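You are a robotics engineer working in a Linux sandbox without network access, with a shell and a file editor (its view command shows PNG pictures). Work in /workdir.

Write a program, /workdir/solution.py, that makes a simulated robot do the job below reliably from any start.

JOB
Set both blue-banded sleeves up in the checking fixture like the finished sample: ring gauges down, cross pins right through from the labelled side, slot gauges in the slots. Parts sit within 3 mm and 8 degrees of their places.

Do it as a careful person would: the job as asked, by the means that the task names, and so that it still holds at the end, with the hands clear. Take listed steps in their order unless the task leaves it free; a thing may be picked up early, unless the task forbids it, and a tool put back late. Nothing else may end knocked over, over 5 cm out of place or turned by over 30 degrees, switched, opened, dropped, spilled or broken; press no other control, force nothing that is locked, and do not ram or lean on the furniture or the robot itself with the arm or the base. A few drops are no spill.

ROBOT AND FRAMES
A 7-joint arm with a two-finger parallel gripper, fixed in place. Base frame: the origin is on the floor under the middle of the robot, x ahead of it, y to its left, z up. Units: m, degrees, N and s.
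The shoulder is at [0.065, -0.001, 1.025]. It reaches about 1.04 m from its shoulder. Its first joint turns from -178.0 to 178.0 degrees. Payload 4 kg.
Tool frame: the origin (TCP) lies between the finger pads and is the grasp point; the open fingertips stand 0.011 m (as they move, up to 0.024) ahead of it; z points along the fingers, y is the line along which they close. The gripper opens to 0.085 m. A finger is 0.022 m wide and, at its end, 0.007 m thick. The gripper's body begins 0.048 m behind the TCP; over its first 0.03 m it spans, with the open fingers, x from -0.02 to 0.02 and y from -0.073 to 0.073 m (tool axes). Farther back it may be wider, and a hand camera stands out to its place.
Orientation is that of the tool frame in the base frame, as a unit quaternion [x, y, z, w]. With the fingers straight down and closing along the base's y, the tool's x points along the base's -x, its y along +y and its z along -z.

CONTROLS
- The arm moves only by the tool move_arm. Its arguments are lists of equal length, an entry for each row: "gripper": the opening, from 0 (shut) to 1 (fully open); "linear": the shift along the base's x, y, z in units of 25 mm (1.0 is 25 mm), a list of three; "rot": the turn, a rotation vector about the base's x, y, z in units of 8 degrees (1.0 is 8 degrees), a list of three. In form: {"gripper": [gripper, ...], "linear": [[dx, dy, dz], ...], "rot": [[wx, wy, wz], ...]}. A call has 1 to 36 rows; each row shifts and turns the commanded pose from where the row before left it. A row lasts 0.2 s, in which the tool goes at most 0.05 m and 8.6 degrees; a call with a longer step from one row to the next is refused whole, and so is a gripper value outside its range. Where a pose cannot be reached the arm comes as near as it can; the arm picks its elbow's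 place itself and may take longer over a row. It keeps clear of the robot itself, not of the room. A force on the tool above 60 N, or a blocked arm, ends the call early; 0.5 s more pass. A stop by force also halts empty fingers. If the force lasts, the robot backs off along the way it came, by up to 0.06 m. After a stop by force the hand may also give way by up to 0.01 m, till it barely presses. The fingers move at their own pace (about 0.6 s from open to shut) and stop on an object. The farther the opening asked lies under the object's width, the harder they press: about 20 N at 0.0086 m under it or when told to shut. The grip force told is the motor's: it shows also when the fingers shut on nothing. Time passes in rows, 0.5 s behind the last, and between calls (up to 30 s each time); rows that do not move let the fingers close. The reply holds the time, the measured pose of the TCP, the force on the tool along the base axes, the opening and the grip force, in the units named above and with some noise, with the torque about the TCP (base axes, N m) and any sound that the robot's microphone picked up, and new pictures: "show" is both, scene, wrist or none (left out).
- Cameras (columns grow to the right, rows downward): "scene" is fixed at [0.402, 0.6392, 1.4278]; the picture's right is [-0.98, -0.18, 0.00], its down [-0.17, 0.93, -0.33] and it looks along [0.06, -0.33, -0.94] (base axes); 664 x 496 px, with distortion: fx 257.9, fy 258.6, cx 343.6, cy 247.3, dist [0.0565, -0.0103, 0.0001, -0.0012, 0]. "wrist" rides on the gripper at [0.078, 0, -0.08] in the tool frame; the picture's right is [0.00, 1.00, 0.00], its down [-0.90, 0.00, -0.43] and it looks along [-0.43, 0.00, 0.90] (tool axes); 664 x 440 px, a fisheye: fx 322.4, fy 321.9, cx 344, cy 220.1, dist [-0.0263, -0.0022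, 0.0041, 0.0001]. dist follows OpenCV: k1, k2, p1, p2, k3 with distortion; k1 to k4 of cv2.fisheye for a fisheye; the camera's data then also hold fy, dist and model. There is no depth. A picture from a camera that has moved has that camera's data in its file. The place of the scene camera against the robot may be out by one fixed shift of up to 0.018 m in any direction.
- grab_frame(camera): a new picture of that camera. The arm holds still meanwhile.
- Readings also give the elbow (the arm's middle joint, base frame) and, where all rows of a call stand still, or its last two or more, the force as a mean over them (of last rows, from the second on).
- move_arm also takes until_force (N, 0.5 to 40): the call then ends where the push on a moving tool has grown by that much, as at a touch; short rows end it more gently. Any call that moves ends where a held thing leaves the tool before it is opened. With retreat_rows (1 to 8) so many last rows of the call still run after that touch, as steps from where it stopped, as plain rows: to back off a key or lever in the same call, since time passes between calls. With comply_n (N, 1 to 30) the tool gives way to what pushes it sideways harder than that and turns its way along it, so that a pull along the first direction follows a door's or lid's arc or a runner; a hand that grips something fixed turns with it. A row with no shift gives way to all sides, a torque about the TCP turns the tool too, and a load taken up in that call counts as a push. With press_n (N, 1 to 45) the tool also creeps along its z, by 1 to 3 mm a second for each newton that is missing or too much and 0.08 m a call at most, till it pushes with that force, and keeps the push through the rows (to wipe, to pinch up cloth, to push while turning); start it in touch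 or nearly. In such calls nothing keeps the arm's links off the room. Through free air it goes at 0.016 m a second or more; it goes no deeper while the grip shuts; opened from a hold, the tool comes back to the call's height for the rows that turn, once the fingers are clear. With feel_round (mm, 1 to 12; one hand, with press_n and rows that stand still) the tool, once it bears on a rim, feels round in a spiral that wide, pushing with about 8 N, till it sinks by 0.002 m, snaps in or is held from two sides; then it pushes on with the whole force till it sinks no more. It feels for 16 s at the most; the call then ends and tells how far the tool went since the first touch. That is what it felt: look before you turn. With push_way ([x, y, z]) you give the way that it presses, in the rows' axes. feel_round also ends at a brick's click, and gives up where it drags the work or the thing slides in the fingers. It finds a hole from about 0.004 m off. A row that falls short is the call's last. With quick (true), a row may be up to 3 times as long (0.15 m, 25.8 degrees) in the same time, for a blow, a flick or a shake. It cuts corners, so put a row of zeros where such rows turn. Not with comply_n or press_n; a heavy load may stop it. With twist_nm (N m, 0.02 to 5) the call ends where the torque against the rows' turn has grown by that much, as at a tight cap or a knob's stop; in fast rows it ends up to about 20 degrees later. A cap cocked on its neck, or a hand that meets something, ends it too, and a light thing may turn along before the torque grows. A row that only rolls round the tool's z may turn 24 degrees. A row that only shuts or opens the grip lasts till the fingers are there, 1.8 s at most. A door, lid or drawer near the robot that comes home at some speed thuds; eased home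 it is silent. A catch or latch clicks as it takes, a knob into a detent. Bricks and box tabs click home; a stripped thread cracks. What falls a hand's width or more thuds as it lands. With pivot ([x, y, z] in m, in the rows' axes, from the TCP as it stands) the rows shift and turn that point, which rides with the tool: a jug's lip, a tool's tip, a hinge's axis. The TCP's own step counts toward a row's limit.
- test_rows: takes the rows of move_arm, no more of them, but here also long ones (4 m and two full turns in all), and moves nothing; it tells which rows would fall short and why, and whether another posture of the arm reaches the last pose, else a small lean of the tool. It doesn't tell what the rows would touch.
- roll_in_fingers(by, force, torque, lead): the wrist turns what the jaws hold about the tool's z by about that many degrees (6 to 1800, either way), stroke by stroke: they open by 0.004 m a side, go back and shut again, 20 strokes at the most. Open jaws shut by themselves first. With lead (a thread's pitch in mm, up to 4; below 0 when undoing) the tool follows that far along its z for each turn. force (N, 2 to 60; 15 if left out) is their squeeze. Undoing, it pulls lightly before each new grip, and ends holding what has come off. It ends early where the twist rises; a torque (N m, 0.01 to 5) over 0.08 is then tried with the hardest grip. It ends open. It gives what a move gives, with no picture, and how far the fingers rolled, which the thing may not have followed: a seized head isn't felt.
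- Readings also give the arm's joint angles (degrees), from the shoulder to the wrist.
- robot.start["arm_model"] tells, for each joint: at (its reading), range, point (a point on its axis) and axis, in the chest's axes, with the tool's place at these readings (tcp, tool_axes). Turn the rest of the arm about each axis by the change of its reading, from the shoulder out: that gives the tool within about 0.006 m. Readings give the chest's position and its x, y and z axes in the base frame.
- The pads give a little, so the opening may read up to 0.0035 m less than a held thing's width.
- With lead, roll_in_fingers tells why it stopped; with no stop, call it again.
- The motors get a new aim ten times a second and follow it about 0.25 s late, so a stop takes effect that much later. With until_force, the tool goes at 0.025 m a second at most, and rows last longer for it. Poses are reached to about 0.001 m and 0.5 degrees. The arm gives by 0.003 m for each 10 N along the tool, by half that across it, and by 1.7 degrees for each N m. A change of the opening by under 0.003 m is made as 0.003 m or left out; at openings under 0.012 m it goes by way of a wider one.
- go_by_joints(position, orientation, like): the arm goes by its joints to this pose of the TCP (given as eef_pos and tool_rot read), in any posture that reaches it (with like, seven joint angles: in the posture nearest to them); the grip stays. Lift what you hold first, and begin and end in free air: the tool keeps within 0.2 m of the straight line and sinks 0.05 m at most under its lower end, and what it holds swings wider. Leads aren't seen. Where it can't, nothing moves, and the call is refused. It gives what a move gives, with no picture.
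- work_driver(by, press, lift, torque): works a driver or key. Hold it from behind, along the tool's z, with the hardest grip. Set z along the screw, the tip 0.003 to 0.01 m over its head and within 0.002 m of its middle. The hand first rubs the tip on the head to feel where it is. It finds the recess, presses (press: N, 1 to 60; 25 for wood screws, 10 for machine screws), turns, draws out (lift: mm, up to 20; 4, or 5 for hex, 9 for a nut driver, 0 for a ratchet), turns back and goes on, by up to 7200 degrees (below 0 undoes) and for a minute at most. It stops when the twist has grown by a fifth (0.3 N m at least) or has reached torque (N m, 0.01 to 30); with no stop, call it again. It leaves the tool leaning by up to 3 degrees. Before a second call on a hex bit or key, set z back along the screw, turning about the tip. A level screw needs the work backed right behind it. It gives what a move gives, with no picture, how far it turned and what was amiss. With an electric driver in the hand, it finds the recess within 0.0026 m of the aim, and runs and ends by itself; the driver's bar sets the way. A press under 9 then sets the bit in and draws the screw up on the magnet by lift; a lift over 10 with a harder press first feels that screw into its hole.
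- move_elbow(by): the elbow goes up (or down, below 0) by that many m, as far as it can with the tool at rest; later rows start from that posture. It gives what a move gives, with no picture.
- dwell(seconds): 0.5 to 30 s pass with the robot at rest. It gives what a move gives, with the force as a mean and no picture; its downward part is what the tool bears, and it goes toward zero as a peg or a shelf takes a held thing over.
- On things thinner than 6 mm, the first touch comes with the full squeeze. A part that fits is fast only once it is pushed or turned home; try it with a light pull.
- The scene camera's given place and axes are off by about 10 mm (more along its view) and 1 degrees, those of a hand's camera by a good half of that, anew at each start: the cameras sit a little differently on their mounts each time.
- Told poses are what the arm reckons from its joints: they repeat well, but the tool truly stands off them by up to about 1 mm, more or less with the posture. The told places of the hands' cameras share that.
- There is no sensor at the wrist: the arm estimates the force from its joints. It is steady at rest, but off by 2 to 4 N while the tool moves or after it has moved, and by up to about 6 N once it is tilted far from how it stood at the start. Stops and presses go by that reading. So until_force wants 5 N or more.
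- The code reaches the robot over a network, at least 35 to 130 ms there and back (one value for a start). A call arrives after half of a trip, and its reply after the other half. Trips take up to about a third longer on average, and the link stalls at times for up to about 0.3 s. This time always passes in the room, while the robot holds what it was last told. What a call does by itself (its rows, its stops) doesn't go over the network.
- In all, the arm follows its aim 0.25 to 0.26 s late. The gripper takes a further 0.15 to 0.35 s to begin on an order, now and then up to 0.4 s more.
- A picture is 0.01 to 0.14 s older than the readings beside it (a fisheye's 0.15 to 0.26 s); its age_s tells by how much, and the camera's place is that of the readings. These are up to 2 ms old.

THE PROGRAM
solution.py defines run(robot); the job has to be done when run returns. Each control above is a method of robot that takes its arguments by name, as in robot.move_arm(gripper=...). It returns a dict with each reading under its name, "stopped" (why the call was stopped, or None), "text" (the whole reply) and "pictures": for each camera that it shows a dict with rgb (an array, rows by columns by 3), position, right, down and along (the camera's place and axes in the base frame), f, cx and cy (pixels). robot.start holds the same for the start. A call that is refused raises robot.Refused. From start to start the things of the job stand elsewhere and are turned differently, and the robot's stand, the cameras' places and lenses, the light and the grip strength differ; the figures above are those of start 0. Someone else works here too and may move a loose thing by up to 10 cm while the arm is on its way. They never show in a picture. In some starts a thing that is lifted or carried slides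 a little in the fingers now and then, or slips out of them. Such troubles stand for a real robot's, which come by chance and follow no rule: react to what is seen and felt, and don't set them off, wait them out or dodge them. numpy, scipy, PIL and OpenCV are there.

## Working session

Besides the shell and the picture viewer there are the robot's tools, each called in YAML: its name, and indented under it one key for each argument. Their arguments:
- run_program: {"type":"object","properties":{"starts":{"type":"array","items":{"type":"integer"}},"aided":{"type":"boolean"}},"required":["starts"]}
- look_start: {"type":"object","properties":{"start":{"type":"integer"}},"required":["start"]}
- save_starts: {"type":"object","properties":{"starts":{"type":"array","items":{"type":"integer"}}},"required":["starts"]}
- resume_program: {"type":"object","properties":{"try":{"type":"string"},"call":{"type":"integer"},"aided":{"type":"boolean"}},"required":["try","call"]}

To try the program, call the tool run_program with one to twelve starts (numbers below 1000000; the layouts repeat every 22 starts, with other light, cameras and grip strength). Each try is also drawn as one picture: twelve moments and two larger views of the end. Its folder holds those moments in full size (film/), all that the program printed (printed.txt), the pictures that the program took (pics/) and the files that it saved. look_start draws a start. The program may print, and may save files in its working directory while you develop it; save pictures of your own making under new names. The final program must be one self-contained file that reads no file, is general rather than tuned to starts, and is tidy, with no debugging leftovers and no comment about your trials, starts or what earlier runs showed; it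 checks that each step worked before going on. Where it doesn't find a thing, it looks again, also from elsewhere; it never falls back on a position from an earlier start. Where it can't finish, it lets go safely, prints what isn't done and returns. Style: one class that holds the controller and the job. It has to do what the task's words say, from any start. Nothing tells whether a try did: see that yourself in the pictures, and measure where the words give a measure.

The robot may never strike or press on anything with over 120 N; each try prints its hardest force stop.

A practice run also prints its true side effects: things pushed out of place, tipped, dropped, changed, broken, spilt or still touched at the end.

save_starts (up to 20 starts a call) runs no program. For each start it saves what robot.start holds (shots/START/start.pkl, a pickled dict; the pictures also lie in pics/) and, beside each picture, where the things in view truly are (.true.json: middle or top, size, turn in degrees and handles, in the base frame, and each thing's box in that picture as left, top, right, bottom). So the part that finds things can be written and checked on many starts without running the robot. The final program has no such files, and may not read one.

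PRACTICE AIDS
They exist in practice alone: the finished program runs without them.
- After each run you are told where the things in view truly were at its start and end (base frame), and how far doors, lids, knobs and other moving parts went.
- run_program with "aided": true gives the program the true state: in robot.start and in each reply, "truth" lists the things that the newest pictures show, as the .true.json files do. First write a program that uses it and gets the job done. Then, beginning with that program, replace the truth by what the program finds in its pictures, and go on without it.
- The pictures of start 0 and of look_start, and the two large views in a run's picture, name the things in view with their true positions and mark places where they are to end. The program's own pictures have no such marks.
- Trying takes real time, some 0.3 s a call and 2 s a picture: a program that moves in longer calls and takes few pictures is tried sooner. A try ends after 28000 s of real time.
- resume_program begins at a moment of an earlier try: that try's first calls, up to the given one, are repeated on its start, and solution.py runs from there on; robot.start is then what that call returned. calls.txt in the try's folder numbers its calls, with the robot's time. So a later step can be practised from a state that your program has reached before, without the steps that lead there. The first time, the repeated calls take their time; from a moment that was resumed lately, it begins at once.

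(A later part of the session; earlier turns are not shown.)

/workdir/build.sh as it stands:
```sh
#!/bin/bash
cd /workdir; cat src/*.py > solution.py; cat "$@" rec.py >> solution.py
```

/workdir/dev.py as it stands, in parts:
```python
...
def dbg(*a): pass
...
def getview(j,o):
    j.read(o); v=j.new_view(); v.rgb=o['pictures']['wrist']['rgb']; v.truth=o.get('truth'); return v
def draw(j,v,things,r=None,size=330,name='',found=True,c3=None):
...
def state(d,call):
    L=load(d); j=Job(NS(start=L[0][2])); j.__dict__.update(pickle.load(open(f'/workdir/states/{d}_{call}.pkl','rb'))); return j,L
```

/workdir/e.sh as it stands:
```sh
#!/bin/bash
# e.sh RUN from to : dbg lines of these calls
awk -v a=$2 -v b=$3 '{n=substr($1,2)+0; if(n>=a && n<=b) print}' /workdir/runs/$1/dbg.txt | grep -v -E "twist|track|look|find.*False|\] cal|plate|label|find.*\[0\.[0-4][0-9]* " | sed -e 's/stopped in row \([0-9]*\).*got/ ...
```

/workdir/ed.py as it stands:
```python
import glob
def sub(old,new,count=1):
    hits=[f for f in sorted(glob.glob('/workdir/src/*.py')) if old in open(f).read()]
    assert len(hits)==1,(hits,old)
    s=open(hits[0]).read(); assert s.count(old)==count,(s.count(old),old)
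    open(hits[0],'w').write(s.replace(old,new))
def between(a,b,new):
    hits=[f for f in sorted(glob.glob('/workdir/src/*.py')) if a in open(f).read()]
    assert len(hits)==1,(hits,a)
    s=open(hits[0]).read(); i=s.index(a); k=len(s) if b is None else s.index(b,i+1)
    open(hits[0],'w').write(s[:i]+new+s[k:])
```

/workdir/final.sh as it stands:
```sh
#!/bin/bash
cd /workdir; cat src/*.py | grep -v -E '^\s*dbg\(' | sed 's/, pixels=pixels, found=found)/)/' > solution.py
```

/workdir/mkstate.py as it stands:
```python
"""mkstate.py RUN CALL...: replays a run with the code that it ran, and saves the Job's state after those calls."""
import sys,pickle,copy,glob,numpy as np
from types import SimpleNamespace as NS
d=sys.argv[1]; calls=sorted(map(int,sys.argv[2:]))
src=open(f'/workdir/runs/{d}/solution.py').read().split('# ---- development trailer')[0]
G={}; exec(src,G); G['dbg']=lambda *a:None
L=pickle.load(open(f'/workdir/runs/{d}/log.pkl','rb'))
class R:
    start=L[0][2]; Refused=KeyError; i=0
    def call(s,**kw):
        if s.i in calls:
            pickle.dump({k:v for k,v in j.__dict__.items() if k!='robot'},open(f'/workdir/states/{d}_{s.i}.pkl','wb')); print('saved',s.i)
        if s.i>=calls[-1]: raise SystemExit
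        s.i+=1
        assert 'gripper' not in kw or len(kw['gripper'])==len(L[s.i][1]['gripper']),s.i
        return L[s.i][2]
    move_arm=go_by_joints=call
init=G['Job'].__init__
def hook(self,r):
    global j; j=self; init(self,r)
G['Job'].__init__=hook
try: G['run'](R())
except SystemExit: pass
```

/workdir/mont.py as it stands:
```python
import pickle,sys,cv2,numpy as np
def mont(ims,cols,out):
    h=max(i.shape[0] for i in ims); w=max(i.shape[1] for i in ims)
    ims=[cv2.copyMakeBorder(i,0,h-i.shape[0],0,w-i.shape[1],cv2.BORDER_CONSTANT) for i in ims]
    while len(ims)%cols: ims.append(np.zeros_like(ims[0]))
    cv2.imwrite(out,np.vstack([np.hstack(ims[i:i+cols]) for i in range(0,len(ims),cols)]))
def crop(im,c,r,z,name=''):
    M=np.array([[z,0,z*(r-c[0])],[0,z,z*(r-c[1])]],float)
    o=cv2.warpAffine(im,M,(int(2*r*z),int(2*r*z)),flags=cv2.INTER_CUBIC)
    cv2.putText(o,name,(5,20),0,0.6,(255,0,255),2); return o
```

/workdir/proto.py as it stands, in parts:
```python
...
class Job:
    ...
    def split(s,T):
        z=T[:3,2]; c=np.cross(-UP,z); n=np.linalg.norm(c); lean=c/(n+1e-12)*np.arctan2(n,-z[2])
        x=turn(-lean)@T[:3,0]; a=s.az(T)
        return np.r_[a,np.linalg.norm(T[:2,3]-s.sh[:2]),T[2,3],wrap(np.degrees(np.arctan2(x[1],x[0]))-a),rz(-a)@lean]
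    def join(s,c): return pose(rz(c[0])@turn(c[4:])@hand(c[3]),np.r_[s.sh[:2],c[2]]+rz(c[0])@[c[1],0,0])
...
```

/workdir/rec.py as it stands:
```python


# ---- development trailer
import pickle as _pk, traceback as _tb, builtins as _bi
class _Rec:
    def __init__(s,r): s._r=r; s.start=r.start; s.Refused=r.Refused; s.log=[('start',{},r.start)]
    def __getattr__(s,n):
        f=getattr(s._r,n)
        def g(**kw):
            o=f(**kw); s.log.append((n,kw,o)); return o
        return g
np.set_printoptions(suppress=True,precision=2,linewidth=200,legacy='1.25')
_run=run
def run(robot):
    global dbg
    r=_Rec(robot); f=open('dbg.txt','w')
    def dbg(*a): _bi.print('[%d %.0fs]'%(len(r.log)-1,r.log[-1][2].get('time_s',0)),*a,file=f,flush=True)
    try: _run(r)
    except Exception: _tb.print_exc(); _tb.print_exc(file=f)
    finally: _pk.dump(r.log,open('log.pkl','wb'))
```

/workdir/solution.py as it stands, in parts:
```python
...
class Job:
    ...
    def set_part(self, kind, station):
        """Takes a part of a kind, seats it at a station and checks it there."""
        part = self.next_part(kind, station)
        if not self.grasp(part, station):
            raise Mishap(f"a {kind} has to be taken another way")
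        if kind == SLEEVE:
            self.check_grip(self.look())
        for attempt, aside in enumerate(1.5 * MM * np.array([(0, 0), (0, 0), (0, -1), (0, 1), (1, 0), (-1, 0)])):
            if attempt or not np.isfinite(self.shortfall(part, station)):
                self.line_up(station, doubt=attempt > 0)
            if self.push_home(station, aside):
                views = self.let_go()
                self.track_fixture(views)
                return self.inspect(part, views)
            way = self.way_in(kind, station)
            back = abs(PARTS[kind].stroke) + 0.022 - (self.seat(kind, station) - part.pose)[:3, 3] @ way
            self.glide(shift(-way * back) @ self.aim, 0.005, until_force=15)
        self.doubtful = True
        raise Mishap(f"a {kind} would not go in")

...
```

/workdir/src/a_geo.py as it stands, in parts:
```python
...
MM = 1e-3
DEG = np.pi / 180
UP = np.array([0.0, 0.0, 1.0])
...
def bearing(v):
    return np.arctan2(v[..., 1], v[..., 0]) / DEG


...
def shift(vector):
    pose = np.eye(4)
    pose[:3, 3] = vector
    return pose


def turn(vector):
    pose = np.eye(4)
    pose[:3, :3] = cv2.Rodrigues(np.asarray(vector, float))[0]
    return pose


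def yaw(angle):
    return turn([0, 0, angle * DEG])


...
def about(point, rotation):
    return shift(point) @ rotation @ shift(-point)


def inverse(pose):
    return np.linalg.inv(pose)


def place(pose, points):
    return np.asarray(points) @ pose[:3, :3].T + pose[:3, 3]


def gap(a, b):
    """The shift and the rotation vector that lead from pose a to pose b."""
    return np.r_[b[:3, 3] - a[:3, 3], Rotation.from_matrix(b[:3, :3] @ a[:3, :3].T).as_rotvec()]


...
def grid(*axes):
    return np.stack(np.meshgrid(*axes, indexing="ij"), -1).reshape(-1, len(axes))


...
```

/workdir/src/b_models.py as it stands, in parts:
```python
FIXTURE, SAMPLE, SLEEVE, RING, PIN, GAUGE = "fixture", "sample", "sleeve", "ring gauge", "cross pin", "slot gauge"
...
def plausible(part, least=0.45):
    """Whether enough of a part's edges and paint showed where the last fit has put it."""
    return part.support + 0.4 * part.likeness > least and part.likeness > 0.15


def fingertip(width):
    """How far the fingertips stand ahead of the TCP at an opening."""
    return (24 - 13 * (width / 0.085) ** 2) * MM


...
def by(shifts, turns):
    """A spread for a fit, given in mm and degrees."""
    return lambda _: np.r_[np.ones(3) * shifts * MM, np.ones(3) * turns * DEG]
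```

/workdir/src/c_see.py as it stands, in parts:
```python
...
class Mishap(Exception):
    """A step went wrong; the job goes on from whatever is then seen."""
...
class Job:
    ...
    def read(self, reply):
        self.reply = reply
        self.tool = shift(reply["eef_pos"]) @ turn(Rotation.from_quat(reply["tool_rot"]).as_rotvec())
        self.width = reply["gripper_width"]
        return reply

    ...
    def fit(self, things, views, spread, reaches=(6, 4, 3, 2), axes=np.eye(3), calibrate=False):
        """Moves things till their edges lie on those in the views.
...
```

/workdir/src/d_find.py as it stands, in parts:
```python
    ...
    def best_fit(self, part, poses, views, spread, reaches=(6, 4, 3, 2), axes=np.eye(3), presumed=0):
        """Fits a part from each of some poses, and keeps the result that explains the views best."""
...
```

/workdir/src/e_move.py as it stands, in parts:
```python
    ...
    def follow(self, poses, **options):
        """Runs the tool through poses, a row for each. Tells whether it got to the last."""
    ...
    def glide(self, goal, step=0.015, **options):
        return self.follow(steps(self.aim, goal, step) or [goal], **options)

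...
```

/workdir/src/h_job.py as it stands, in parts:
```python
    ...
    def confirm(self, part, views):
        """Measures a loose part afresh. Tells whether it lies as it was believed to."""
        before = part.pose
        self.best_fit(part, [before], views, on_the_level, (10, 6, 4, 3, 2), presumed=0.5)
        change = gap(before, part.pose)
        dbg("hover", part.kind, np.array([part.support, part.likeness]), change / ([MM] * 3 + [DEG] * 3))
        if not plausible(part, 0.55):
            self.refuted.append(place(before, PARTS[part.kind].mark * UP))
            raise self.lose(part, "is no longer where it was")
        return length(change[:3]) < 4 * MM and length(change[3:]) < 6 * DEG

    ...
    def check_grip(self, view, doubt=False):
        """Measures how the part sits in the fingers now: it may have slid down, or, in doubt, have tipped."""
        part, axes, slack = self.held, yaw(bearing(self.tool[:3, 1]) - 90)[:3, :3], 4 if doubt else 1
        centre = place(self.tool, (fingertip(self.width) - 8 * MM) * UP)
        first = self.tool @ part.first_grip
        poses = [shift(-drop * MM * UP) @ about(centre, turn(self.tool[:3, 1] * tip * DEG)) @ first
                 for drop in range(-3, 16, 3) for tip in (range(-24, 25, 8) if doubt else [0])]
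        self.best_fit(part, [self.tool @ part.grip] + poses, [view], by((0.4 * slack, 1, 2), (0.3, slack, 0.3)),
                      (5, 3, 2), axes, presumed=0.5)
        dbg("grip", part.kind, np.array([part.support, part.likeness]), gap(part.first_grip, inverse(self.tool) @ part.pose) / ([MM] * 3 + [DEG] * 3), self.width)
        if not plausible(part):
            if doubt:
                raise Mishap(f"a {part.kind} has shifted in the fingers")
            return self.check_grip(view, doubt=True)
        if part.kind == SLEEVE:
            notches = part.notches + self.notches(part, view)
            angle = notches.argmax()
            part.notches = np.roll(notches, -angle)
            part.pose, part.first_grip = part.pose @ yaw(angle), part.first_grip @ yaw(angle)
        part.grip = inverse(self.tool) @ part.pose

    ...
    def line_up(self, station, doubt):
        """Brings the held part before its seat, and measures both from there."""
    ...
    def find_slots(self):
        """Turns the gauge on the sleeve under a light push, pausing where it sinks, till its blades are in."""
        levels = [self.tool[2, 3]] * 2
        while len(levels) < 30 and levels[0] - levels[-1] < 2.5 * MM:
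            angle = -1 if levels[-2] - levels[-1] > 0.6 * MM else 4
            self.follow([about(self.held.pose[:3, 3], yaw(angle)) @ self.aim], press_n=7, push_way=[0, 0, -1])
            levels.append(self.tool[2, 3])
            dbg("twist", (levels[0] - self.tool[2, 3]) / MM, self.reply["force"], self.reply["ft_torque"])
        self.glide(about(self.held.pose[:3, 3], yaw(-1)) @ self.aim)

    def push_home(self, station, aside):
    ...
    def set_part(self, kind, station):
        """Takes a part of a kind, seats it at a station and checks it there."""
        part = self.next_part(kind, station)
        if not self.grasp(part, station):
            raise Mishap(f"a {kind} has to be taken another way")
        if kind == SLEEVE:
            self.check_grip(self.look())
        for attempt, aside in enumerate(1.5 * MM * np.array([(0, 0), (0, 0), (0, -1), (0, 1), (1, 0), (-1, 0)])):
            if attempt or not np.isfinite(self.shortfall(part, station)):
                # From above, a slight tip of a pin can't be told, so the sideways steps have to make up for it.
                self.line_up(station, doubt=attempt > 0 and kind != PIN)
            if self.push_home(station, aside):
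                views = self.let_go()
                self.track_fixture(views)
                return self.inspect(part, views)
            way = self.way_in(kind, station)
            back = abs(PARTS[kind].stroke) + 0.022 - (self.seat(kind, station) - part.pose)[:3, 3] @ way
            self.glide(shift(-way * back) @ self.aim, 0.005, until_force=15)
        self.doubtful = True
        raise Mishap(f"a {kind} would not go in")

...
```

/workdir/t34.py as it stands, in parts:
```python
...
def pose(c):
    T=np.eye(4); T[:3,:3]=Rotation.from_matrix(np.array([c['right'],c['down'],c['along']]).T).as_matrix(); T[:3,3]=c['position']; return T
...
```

```bash
cd /workdir && python - <<'E'
from ed import *
sub('''        self.glide(about(self.held.pose[:3, 3], yaw(-1)) @ self.aim)
''','''        self.follow([about(self.held.pose[:3, 3], yaw(-1)) @ self.aim] * 2, press_n=7, push_way=[0, 0, -1])
''')
E
grep -n pushed runs/023_start44/dbg.txt | head -7 | cut -c1-50;  ./e.sh 023_start44 20 90 | grep -v find | head -50
```

```text
53:[34 94s] pushed [ 0.52  0.57 -2.73] [-2.7, 0.3,
60:[43 111s] pushed [-0.46 -0.06 47.64] [0.7, 1.3,
67:[52 125s] pushed [-0.43  0.   48.75] [0.4, 1.7,
74:[59 138s] pushed [ 0.83 -0.42 47.94] [-1.0, 1.0
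80:[66 153s] pushed [-0.85  0.06  0.86] [-0.3, 3.8
92:[85 190s] pushed [-0.46  0.65  0.63] [-0.8, -0.
103:[100 221s] pushed [-0.29 -0.08  0.08] [-0.2, 0
[22] plan sleeve 2.4 5.2 open 0.056 0.042 lean 30.0 heading 45.0
[24] hover sleeve [0.46 0.48] [-0.93 -1.61 -0. 0. 0. -0. ]
[28] shut 0.034 29.8 [ 0.46 0.14 -0.08]
[29] grip sleeve [0.53 0.45] [-3.38 -0. 5.68 0. -0.07 0. ] 0.034
[31] grip sleeve [0.51 0.46] [-1.7 0.16 2.97 0.03 0.04 0.02] 0.034
[34] pushed [ 0.52 0.57 -2.73] [-2.7, 0.3, 0.6]
[35] grip sleeve [0.49 0.46] [-3.08 0.02 5.2 0.02 -0.15 0.01] 0.034
[35] short inf
[38] grip sleeve [0.59 0.5 ] [-4.84 0.33 0.63 -0. -5.52 0.01] 0.034
[43] stopped r9 [-0.06 0.47 50.64]
[43] pushed [-0.46 -0.06 47.64] [0.7, 1.3, 1.7]
[44] grip sleeve [0.6 0.5] [-4.54 1.1 0.11 -0.07 -5.57 -0.03] 0.034
[44] short 48.244
[47] grip sleeve [0.62 0.5 ] [-4.33 1.26 -0.37 -0.19 -5.66 -0.12] 0.034
[52] stopped r8 [ 0. 0.43 51.75]
[52] pushed [-0.43 0. 48.75] [0.4, 1.7, 0.6]
[53] grip sleeve [0.64 0.5 ] [-3.46 -0.09 5.29 0.03 -1.37 0.03] 0.034
[53] short inf
[56] grip sleeve [0.66 0.5 ] [-1.38 0.48 -2.24 -0.02 -4.93 0.01] 0.034
[59] stopped r8 [-0.42 -0.83 50.94]
[59] pushed [ 0.83 -0.42 47.94] [-1.0, 1.0, -0.9]
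[60] grip sleeve [0.68 0.5 ] [-1.47 0.74 -1.54 -0.11 -4.93 -0.05] 0.034
[60] short 47.382
[63] grip sleeve [0.75 0.5 ] [-0.18 0.57 -0.75 -0.09 -3.37 -0.03] 0.034
[66] pushed [-0.85 0.06 0.86] [-0.3, 3.8, 5.2]
[67] grip sleeve [0.63 0.5 ] [-0.74 0.72 0.17 -0.08 -3.49 -0.02] 0.034
[67] short -0.225
[71] inspect sleeve [0.77 1. ] [('left', ([ 0.35, 0.03, -0.82, 0.3 , 0.1 , -179.35]))]
[71] plan sleeve 0.2 0.2 open 0.056 0.042 lean 0.0 heading 33.0
[73] hover sleeve [0.7 0.57] [-0.18 0.09 -0. -0. 0. -0. ]
[77] shut 0.034 30.0 [ 0.29 -0.04 0.03]
[78] grip sleeve [0.7 0.74] [ 0.02 0.37 -0.65 0.04 -0.2 -0. ] 0.034
[80] grip sleeve [0.79 0.7 ] [ 0. 0.33 -0.73 0.11 -0.33 0. ] 0.034
[85] pushed [-0.46 0.65 0.63] [-0.8, -0.9, 5.7]
[86] grip sleeve [0.73 0.74] [-0.1 0.29 -0.7 0.14 -0.45 0. ] 0.034
[86] short 0.597
[90] inspect sleeve [0.73 0.83] [('right', ([ -0.24, 0.44, 0.92, 0.42, -0.24, -179.65]))]
[90] plan ring gauge 0.2 0.2 open 0.078 0.009 lean 0.0 heading 50.0
```

```bash
cd /workdir && cat > t39.py <<'E'
from dev import *
j,L=state('023_start44',29)
p=j.held; ims=[]
print(p.first_grip.round(4))
for c in (24,29,31,35,63):
    v=getview(j,L[c][2])
    if c==24: p.pose=shift(L[28][2]['eef_pos'])@turn(Rotation.from_quat(L[28][2]['tool_rot']).as_rotvec())@p.first_grip
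    else: p.pose=v.tool@p.first_grip
    ims.append(draw(j,v,[p],r=60 if c==24 else 95,size=460,name=c,c3=place(p.pose,[0,0,.04])))
    if c>24:
        for dz in (-3,0,3,6):
            j.best_fit(p,[shift(-dz*MM*UP)@v.tool@p.first_grip],[v],by((0.4,1,2),(0.3,1,0.3)),(5,3,2),yaw(bearing(v.tool[:3,1])-90)[:3,:3],presumed=0.5)
            print(c,dz,round(p.support,2),round(p.likeness,2),((p.pose-v.tool@p.first_grip)[:3,3]/MM).round(1))
cv2.imwrite('v/a.png',np.hstack(ims[:3]))
E
python t39.py; grep "find sleeve" runs/023_start44/dbg.txt
```

```text
[[ 0.83  0.24  0.5  -0.02]
 [ 0.27 -0.96  0.   -0.  ]
 [ 0.48  0.14 -0.87  0.04]
 [ 0.    0.    0.    1.  ]]
29 -3 0.39 0.45 [0.  0.  0.2]
29 0 0.43 0.45 [ 0.1 -0.  -2.2]
29 3 0.52 0.45 [ 0.1 -0.  -5.4]
29 6 0.52 0.45 [-0. -0. -6.]
31 -3 0.47 0.46 [ 0.   0.2 -1.2]
31 0 0.51 0.46 [ 0.1  0.1 -2.7]
31 3 0.51 0.46 [ 0.1  0.  -3.4]
31 6 0.5 0.46 [ 0.1 -0.  -4.4]
35 -3 0.39 0.46 [ 0.1 -0.   2.2]
35 0 0.45 0.46 [ 0.1 -0.  -2.1]
35 3 0.46 0.46 [ 0.  -0.1 -5.2]
35 6 0.49 0.46 [ 0.  -0.1 -6. ]
63 -3 0.49 0.48 [0.4 0.3 3.8]
63 0 0.61 0.5 [ 0.   0.3 -1.7]
63 3 0.62 0.5 [ 0.1  0.3 -2.6]
63 6 0.61 0.5 [ 0.1  0.4 -3.2]
[22 55s] find sleeve [446.27  23.39 734.93] [ 0. -0.  1.] [0.77 0.53] True True
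[22 55s] find sleeve [593.52 659.68 734.93] [0. 0. 1.] [0.68 0.52] True True
```

View /workdir/v/a.png

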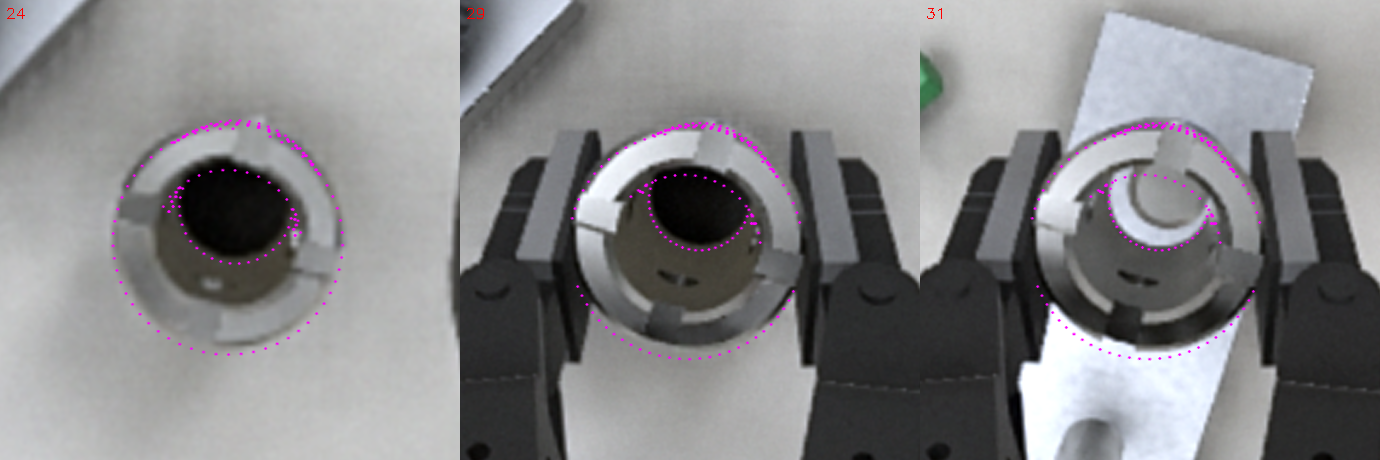

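```bash
cd /workdir && python - <<'E'
import glob,re,numpy as np,collections
R=collections.defaultdict(list)
for f in sorted(glob.glob('/workdir/runs/02[0-6]*/dbg.txt')):
    for l in open(f):
        if '] hover' in l:
            kind=l.split('hover ')[1].split()[0]
            v=[float(x) for x in re.findall(r'-?\d+\.\d*',l.split('hover')[1])]
            R[kind].append(np.hypot(v[2],v[3]))
            if 1.1<np.hypot(v[2],v[3])<4 : print(f.split('/')[3],l.split()[0],kind,v[:4])
for k,v in R.items(): print(k,len(v),np.percentile(v,[50,90]).round(2))
E
cat > t40.py <<'E'
from dev import *
j,L=state('023_start44',29)
p=j.held; j.held=None
v=getview(j,L[24][2]); before=shift([.44627,.02339,j.bench])
for name,poses,reaches in (('old',[before],(10,6,4,3,2)),('small',[before],(4,3,2)),('mid',[before],(6,4,3,2)),
    ('multi',[shift(o)@before for o in 2*MM*grid((-1,0,1),(-1,0,1),[0])],(6,4,3,2))):
    t=time.time(); j.best_fit(p,poses,[v],on_the_level,reaches,presumed=0.5)
    print(name,p.support,p.likeness,(p.pose-before)[:3,3]/MM,time.time()-t)
E
python t40.py
```

```text
020_start24 [473 slot [0.77, 0.84, 1.29, -0.08]
020_start25 [524 slot [0.69, 0.86, 0.57, -1.65]
020_start32 [46 sleeve [0.7, 0.79, 0.35, -1.23]
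020_start32 [119 sleeve [0.73, 0.77, 0.44, -1.25]
020_start32 [200 cross [0.61, 0.89, -0.89, -0.69]
020_start32 [213 cross [0.59, 0.89, -1.08, -0.46]
020_start32 [230 cross [0.65, 0.87, -0.57, 1.74]
020_start32 [245 cross [0.61, 0.9, -0.95, -1.28]
020_start32 [266 slot [0.82, 0.9, -1.18, -0.47]
020_start32 [362 slot [0.41, 0.84, -0.89, 1.2]
020_start37 [80 ring [0.81, 0.73, 0.5, -1.2]
020_start37 [197 cross [0.06, 0.08, 0.49, 1.08]
021_start22 [75 sleeve [0.0, 0.25, 1.15, 1.0]
021_start24 [477 slot [0.73, 0.89, 0.17, 1.25]
021_start25 [80 ring [0.82, 0.38, -0.52, 0.98]
021_start26 [75 sleeve [0.44, 0.4, -0.03, -1.22]
021_start29 [182 sleeve [0.72, 0.7, -0.96, 0.56]
021_start29 [195 sleeve [0.74, 0.73, 1.68, -0.72]
021_start29 [214 sleeve [0.54, 0.34, 1.6, -0.75]
021_start29 [439 slot [0.81, 0.87, -1.87, -2.39]
021_start29 [521 slot [0.75, 0.82, -0.37, 1.04]
021_start33 [46 sleeve [0.76, 0.84, -1.11, 0.56]
021_start33 [208 cross [0.11, 0.03, 0.09, -2.67]
022_start7 [42 sleeve [0.47, 0.34, 0.92, -0.67]
022_start9 [101 cross [0.62, 0.9, 1.16, 0.86]
023_start44 [24 sleeve [0.46, 0.48, -0.93, -1.61]
023_start52 [111 cross [0.71, 0.87, 0.16, -1.17]
023_start56 [78 ring [0.82, 0.77, -0.89, 0.76]
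024_start45 [16 slot [0.63, 0.69, -0.9, 0.69]
024_start45 [42 slot [0.79, 0.88, -1.42, 0.02]
sleeve 120 [0.42 0.96]
ring 81 [0.35 0.72]
cross 85 [0.42 1.18]
slot 125 [0.5  1.01]
old 0.0 0.5 [0. 0. 0.] 0.007328033447265625
small 0.0 0.5 [0. 0. 0.] 0.00570368766784668
mid 0.0 0.5 [0. 0. 0.] 0.005029439926147461
multi 0.0 0.5 [-2. -2.  0.] 0.04709458351135254
```

```bash
cd /workdir && sed -i 's/\[.44627,.02339,j.bench\]/[.59352,.65968,j.bench]/' t40.py && python t40.py
```

```text
old 0.45121304384543526 0.4807692307692308 [-1.39 -2.05 -0.  ] 0.11953139305114746
small 0.5656281954657372 0.5 [-0.3  -1.19  0.  ] 0.07407736778259277
mid 0.5317373538052693 0.5 [-0.29 -1.26  0.  ] 0.10163545608520508
multi 0.568956837369083 0.5 [-0.28 -1.31  0.  ] 0.8759791851043701
```

```bash
cd /workdir && python - <<'E'
from ed import *
sub('''        self.best_fit(part, [before], views, on_the_level, (10, 6, 4, 3, 2), presumed=0.5)
''','''        guesses = [shift(offset) @ before for offset in 3 * MM * grid((0, -1, 1), (0, -1, 1), [0])]
        self.best_fit(part, guesses, views, on_the_level, presumed=0.5)
''')
E
cat > t41.py <<'E'
from dev import *
j,L=state('023_start44',29)
p=j.held; j.held=None
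v=getview(j,L[24][2]); p.pose=shift([.59352,.65968,j.bench]); print(j.confirm(p,[v]),p.pose[:3,3]/MM,p.support)
j.read(L[28][2]); c=place(inverse(j.tool)@p.pose,.042*UP)[1]; print('centred',c/MM)
p.grip=p.first_grip=shift([0,-c,0])@inverse(j.tool)@p.pose; j.held=p; p.notches=0
for c in (29,31,35):
    v=getview(j,L[c][2]); j.check_grip(v); print(c,round(p.support,2),round(p.likeness,2),((p.pose-v.tool@p.first_grip)[:3,3]/MM).round(1))
E
python t41.py
```

```text
True [593.24 658.39 735.15] 0.5706110968591638
centred -0.05490002309841655
29 0.48 0.43 [-0.4 -0.3 -5.5]
31 0.71 0.46 [0.5 0.3 1.4]
35 0.67 0.46 [0.6 0.2 1.2]
```

```bash
cd /workdir && for r in 020_start23 021_start24 018_start18; do echo $r; awk '/pushed/{n++} /\] plan /{n=0} n>=1 && /\] grip|pushed/{print n, $0}' runs/$r/dbg.txt | sed -e 's/\(\.[0-9][0-9]\)[0-9]*/\1/g' -e 's/  */ /g' | awk '$1>=2' | cut -c1-90 | grep grip | awk 'NR%2==0' | head -14; done; (python mkstate.py 023_start47 159 175 186 199 &) ; sleep 1
```

```text
020_start23
2 [120 276s] grip ring gauge [0.45 0.91] [-0.47 0.44 -0.67 0.02 -8.79 0. ] 0.05
3 [126 286s] grip ring gauge [0.4 0.92] [ 0.4 -0.14 -1.82 0.01 -10.58 -0.01] 0.05
4 [135 299s] grip ring gauge [0.65 0.94] [-0.63 0.39 0.49 -0.04 1.99 -0. ] 0.05
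5 [142 311s] grip ring gauge [0.62 0.88] [-0.56 0.46 -0.47 -0.06 -0.29 0.01] 0.05
6 [149 322s] grip ring gauge [0.65 0.9 ] [-0.75 0.38 -1.1 -0.05 -2.86 0. ] 0.05
021_start24
2 [218 507s] grip cross pin [0.58 0.87] [ -2.35 0.51 0.2 -0.01 -15.51 -0.02] 0.01
3 [226 521s] grip cross pin [0.53 0.85] [ -2.17 0.6 0.35 -0.02 -15.36 -0.01] 0.01
3 [231 532s] grip cross pin [0.49 0.88] [-0.88 0.83 -1.16 -0.01 -7.94 -0.02] 0.01
4 [238 543s] grip cross pin [0.55 0.87] [ -2.3 0.62 0.49 -0. -14.69 -0.01] 0.01
5 [246 557s] grip cross pin [0.52 0.86] [ -1.9 0.66 0.18 -0. -14.51 -0.02] 0.01
5 [251 568s] grip cross pin [0.51 0.88] [-0.91 0.72 -0.96 -0.02 -7.75 -0.02] 0.01
2 [343 778s] grip cross pin [0.58 0.8 ] [-0.1 0.38 0.05 -0.01 0.17 0.01] 0.01
2 [348 789s] grip cross pin [0.59 0.81] [-0.26 0.37 0.3 -0.01 0.05 0.07] 0.01
3 [355 804s] grip cross pin [0.61 0.8 ] [ 0.01 0.5 -0.41 0.01 2.8 0.13] 0.01
4 [362 819s] grip cross pin [0.58 0.76] [-0.08 0.33 0.36 -0. -0.09 -0.01] 0.01
4 [367 831s] grip cross pin [0.59 0.78] [-0.02 0.41 0.06 -0. 0.26 0.05] 0.01
018_start18
2 [45 122s] grip sleeve [0.84 0.74] [ -0.08 -0.02 -0.91 0.13 -0.03 -12. ] 0.03
3 [52 135s] grip sleeve [0.78 0.75] [ -0.96 0.02 -0.9 0.4 -1.71 -24. ] 0.03
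4 [59 150s] grip sleeve [0.83 0.72] [-0.44 0.06 -1.02 0.11 -0.93 -6. ] 0.03
5 [68 168s] grip sleeve [0.84 0.77] [ -0.73 0. -1.05 0.3 -1.27 -18. ] 0.03
2 [158 355s] grip sleeve [0.73 0.68] [-0.02 0.01 -0.96 0.09 -0.17 0.01] 0.03
```

```bash
cd /workdir && python - <<'E'
from ed import *
between('''        part, axes, slack = self.held, yaw(bearing(self.tool[:3, 1]) - 90)[:3, :3], 4 if doubt else 1
''','''        if part.kind == SLEEVE:
            notches = part.notches''','''        part, axes, fits = self.held, yaw(bearing(self.tool[:3, 1]) - 90)[:3, :3], []
        centre, first = place(self.tool, (fingertip(self.width) - 8 * MM) * UP), self.tool @ part.first_grip
        # The looser fit always matches a little better, so it has to win by a margin.
        for slack, tips, margin in ((1, [0], 0), (4, range(-24, 25, 8), 0.1)):
            poses = [shift(-drop * MM * UP) @ about(centre, turn(self.tool[:3, 1] * tip * DEG)) @ first
                     for drop in range(-3, 16, 3) for tip in tips]
            self.best_fit(part, [self.tool @ part.grip] + poses, [view], by((0.4 * slack, 1, 2), (0.3, slack, 0.3)),
                          (5, 3, 2), axes, presumed=0.5)
            dbg("grip", part.kind, np.array([part.support, part.likeness]), gap(part.first_grip, inverse(self.tool) @ part.pose) / ([MM] * 3 + [DEG] * 3), self.width, slack)
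            if plausible(part):
                fits.append((part.support + part.likeness - margin, part.pose))
                if not doubt:
                    break
        if not fits:
            raise Mishap(f"a {part.kind} has shifted in the fingers")
        part.pose = max(fits, key=lambda fit: fit[0])[1]
''')
sub('''                # From above, a slight tip of a pin can't be told, so the sideways steps have to make up for it.
                self.line_up(station, doubt=attempt > 0 and kind != PIN)
''','''                self.line_up(station, doubt=attempt > 0)
''')
E
cat > t42.py <<'E'
import dev
from dev import *
dev.dbg=lambda *a: print('   ',*a[:4],a[-1])
for d,calls in (('023_start47',(159,175,186,199)),('020_start23',(120,126,135)),('021_start24',(211,226,343,355))):
  for c in calls:
    try: j,L=state(d,c)
    except FileNotFoundError: continue
    if 'wrist' not in L[c][2].get('pictures',{}): print(d,c,'no pic'); continue
    p=j.held; p.grip=p.first_grip; v=getview(j,L[c][2]); print(d,c)
    j.check_grip(v,True)
E
grep -n "grip cross\|pushed\|plan cross" runs/021_start24/dbg.txt | cut -c1-110 | head -12; python mkstate.py 020_start23 120 126 135; pgrep -f mkstate
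```

```text
70:[57 153s] pushed [-0.04  0.47  0.47] [0.8, 3.0, 5.7]
83:[76 193s] pushed [-0.35  0.53  0.23] [0.1, 0.8, -0.8]
143:[125 301s] pushed [-0.27  0.08 -0.19] [-1.2, 0.9, 4.5]
176:[158 368s] pushed [-0.56  0.13 -0.38] [0.3, 2.6, 4.0]
182:[163 375s] plan cross pin 3.1 3.5 open 0.041999999999999996 0.0 lean 0.0 heading -109.0
193:[178 409s] plan cross pin 15.1 16.2 open 0.041999999999999996 0.0 lean 19.0 heading -134.0
198:[184 425s] plan cross pin 15.1 16.2 open 0.041999999999999996 0.0 lean 19.0 heading -133.0
200:[184 425s] plan cross pin 3.6 4.0 open 0.041999999999999996 0.0 lean 1.0 heading -132.0
209:[194 451s] plan cross pin 13.6 14.3 open 0.041999999999999996 0.0 lean 16.0 heading -119.0
212:[202 476s] grip cross pin [0.27 0.85] [ 0.3   0.95 -4.34 -0.   -0.12  0.04] 0.0179
214:[204 479s] grip cross pin [0.29 0.86] [ 0.35  1.23 -4.1  -0.01 -0.23  0.07] 0.0179
217:[206 484s] pushed [  0.03  -0.26 -39.97] [-2.1, 1.8, -1.4]
saved 120
saved 126
saved 135
8923
```

```bash
cd /workdir && python mkstate.py 021_start24 204 218 226 343 355; while pgrep -f mkstate >/dev/null; do sleep 5; done; sed -i 's/(211,226,343,355)/(204,218,226,343,355)/' t42.py; python t42.py
```

```text
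saved 204
saved 218
saved 226
saved 343
saved 355
023_start47 159
    grip slot gauge [0.64 0.8 ] [ 0.1   0.27 -0.08  0.01 -0.07  0.  ] 1
    grip slot gauge [0.67 0.79] [2.02 0.33 0.47 0.02 7.53 0.  ] 4
023_start47 175
    grip slot gauge [0.68 0.82] [ 0.13  0.22 -0.24  0.01 -0.11  0.  ] 1
    grip slot gauge [0.7  0.83] [ 0.42  0.18 -0.41  0.01  0.32 -0.  ] 4
023_start47 186
    grip slot gauge [0.66 0.79] [ 0.13  0.22 -0.2   0.02 -0.11  0.  ] 1
    grip slot gauge [0.68 0.78] [1.99 0.29 0.36 0.02 7.32 0.  ] 4
023_start47 199
    grip slot gauge [0.65 0.82] [ 0.15  0.27 -0.24  0.01 -0.12  0.  ] 1
    grip slot gauge [0.67 0.82] [ 0.54  0.2  -0.53  0.01  0.24 -0.  ] 4
020_start23 120
    grip ring gauge [0.34 0.88] [ 0.43  0.32 -0.5  -0.01 -0.82 -0.  ] 1
    grip ring gauge [0.66 0.93] [ -1.09   0.38  -0.02  -0.01 -16.25  -0.  ] 4
020_start23 126
    grip ring gauge [0.3  0.89] [ 0.72  0.27  0.07 -0.   -1.14 -0.01] 1
    grip ring gauge [0.53 0.92] [ -1.85   0.5   -0.05  -0.   -25.49  -0.  ] 4
020_start23 135
    grip ring gauge [0.65 0.94] [-0.63  0.39  0.49 -0.04  1.99 -0.  ] 1
    grip ring gauge [0.66 0.93] [-0.63  0.4   0.45 -0.04  2.36 -0.  ] 4
021_start24 204
    grip cross pin [0.3  0.83] [ 0.26  1.06 -3.85 -0.   -0.14  0.03] 1
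    grip cross pin [0.34 0.85] [-2.13  0.65 -1.7  -0.   -8.27  0.  ] 4
021_start24 218
    grip cross pin [0.38 0.87] [ 0.29  1.05 -3.26 -0.01 -0.12  0.02] 1
    grip cross pin [0.57 0.87] [ -2.44   0.47   0.28  -0.   -15.34  -0.05] 4
021_start24 226
    grip cross pin [0.46 0.89] [ 0.62  1.08 -2.63 -0.02 -0.19  0.07] 1
    grip cross pin [0.52 0.88] [-0.92  0.81 -0.78 -0.03 -8.51  0.06] 4
021_start24 343
    grip cross pin [0.58 0.8 ] [-0.1   0.38  0.05 -0.01  0.17  0.01] 1
    grip cross pin [0.58 0.79] [ 0.37  0.45 -0.73  0.01  3.52  0.01] 4
021_start24 355
    grip cross pin [0.63 0.8 ] [ 0.06  0.45 -0.24 -0.01  0.18  0.08] 1
    grip cross pin [0.63 0.79] [ 0.25  0.46 -0.51 -0.01  1.03  0.12] 4
```

```bash
cd /workdir && ./final.sh && python lint.py && ./build.sh
cat > chk.py <<'E'
"""chk.py RUNPREFIX: troubles and retries from the logs."""
import glob,re,sys
for f in sorted(glob.glob(f'/workdir/runs/{sys.argv[1]}*/dbg.txt')):
    kind=None; seq=[]; out=[]
    for l in open(f):
        if '] plan ' in l:
            if len(seq)>1: out.append((kind,seq))
            kind=l.split('plan ')[1].split()[0]; seq=[]
        if '] pushed' in l: seq.append(round(float(re.findall(r'-?\d+\.\d*',l.split('pushed')[1])[2])))
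        if 'TROUBLE' in l: out.append(l.split()[0][1:]+l.split('TROUBLE a')[-1].strip()[:34].join(' ;'))
        if 'blocked' in l or 'unwind' in l: out.append(l[:60])
    if len(seq)>1: out.append((kind,seq))
    print(f.split('/')[3],*out)
E
```

```text
unused def __init__
no doc __init__
1422 lines False
```

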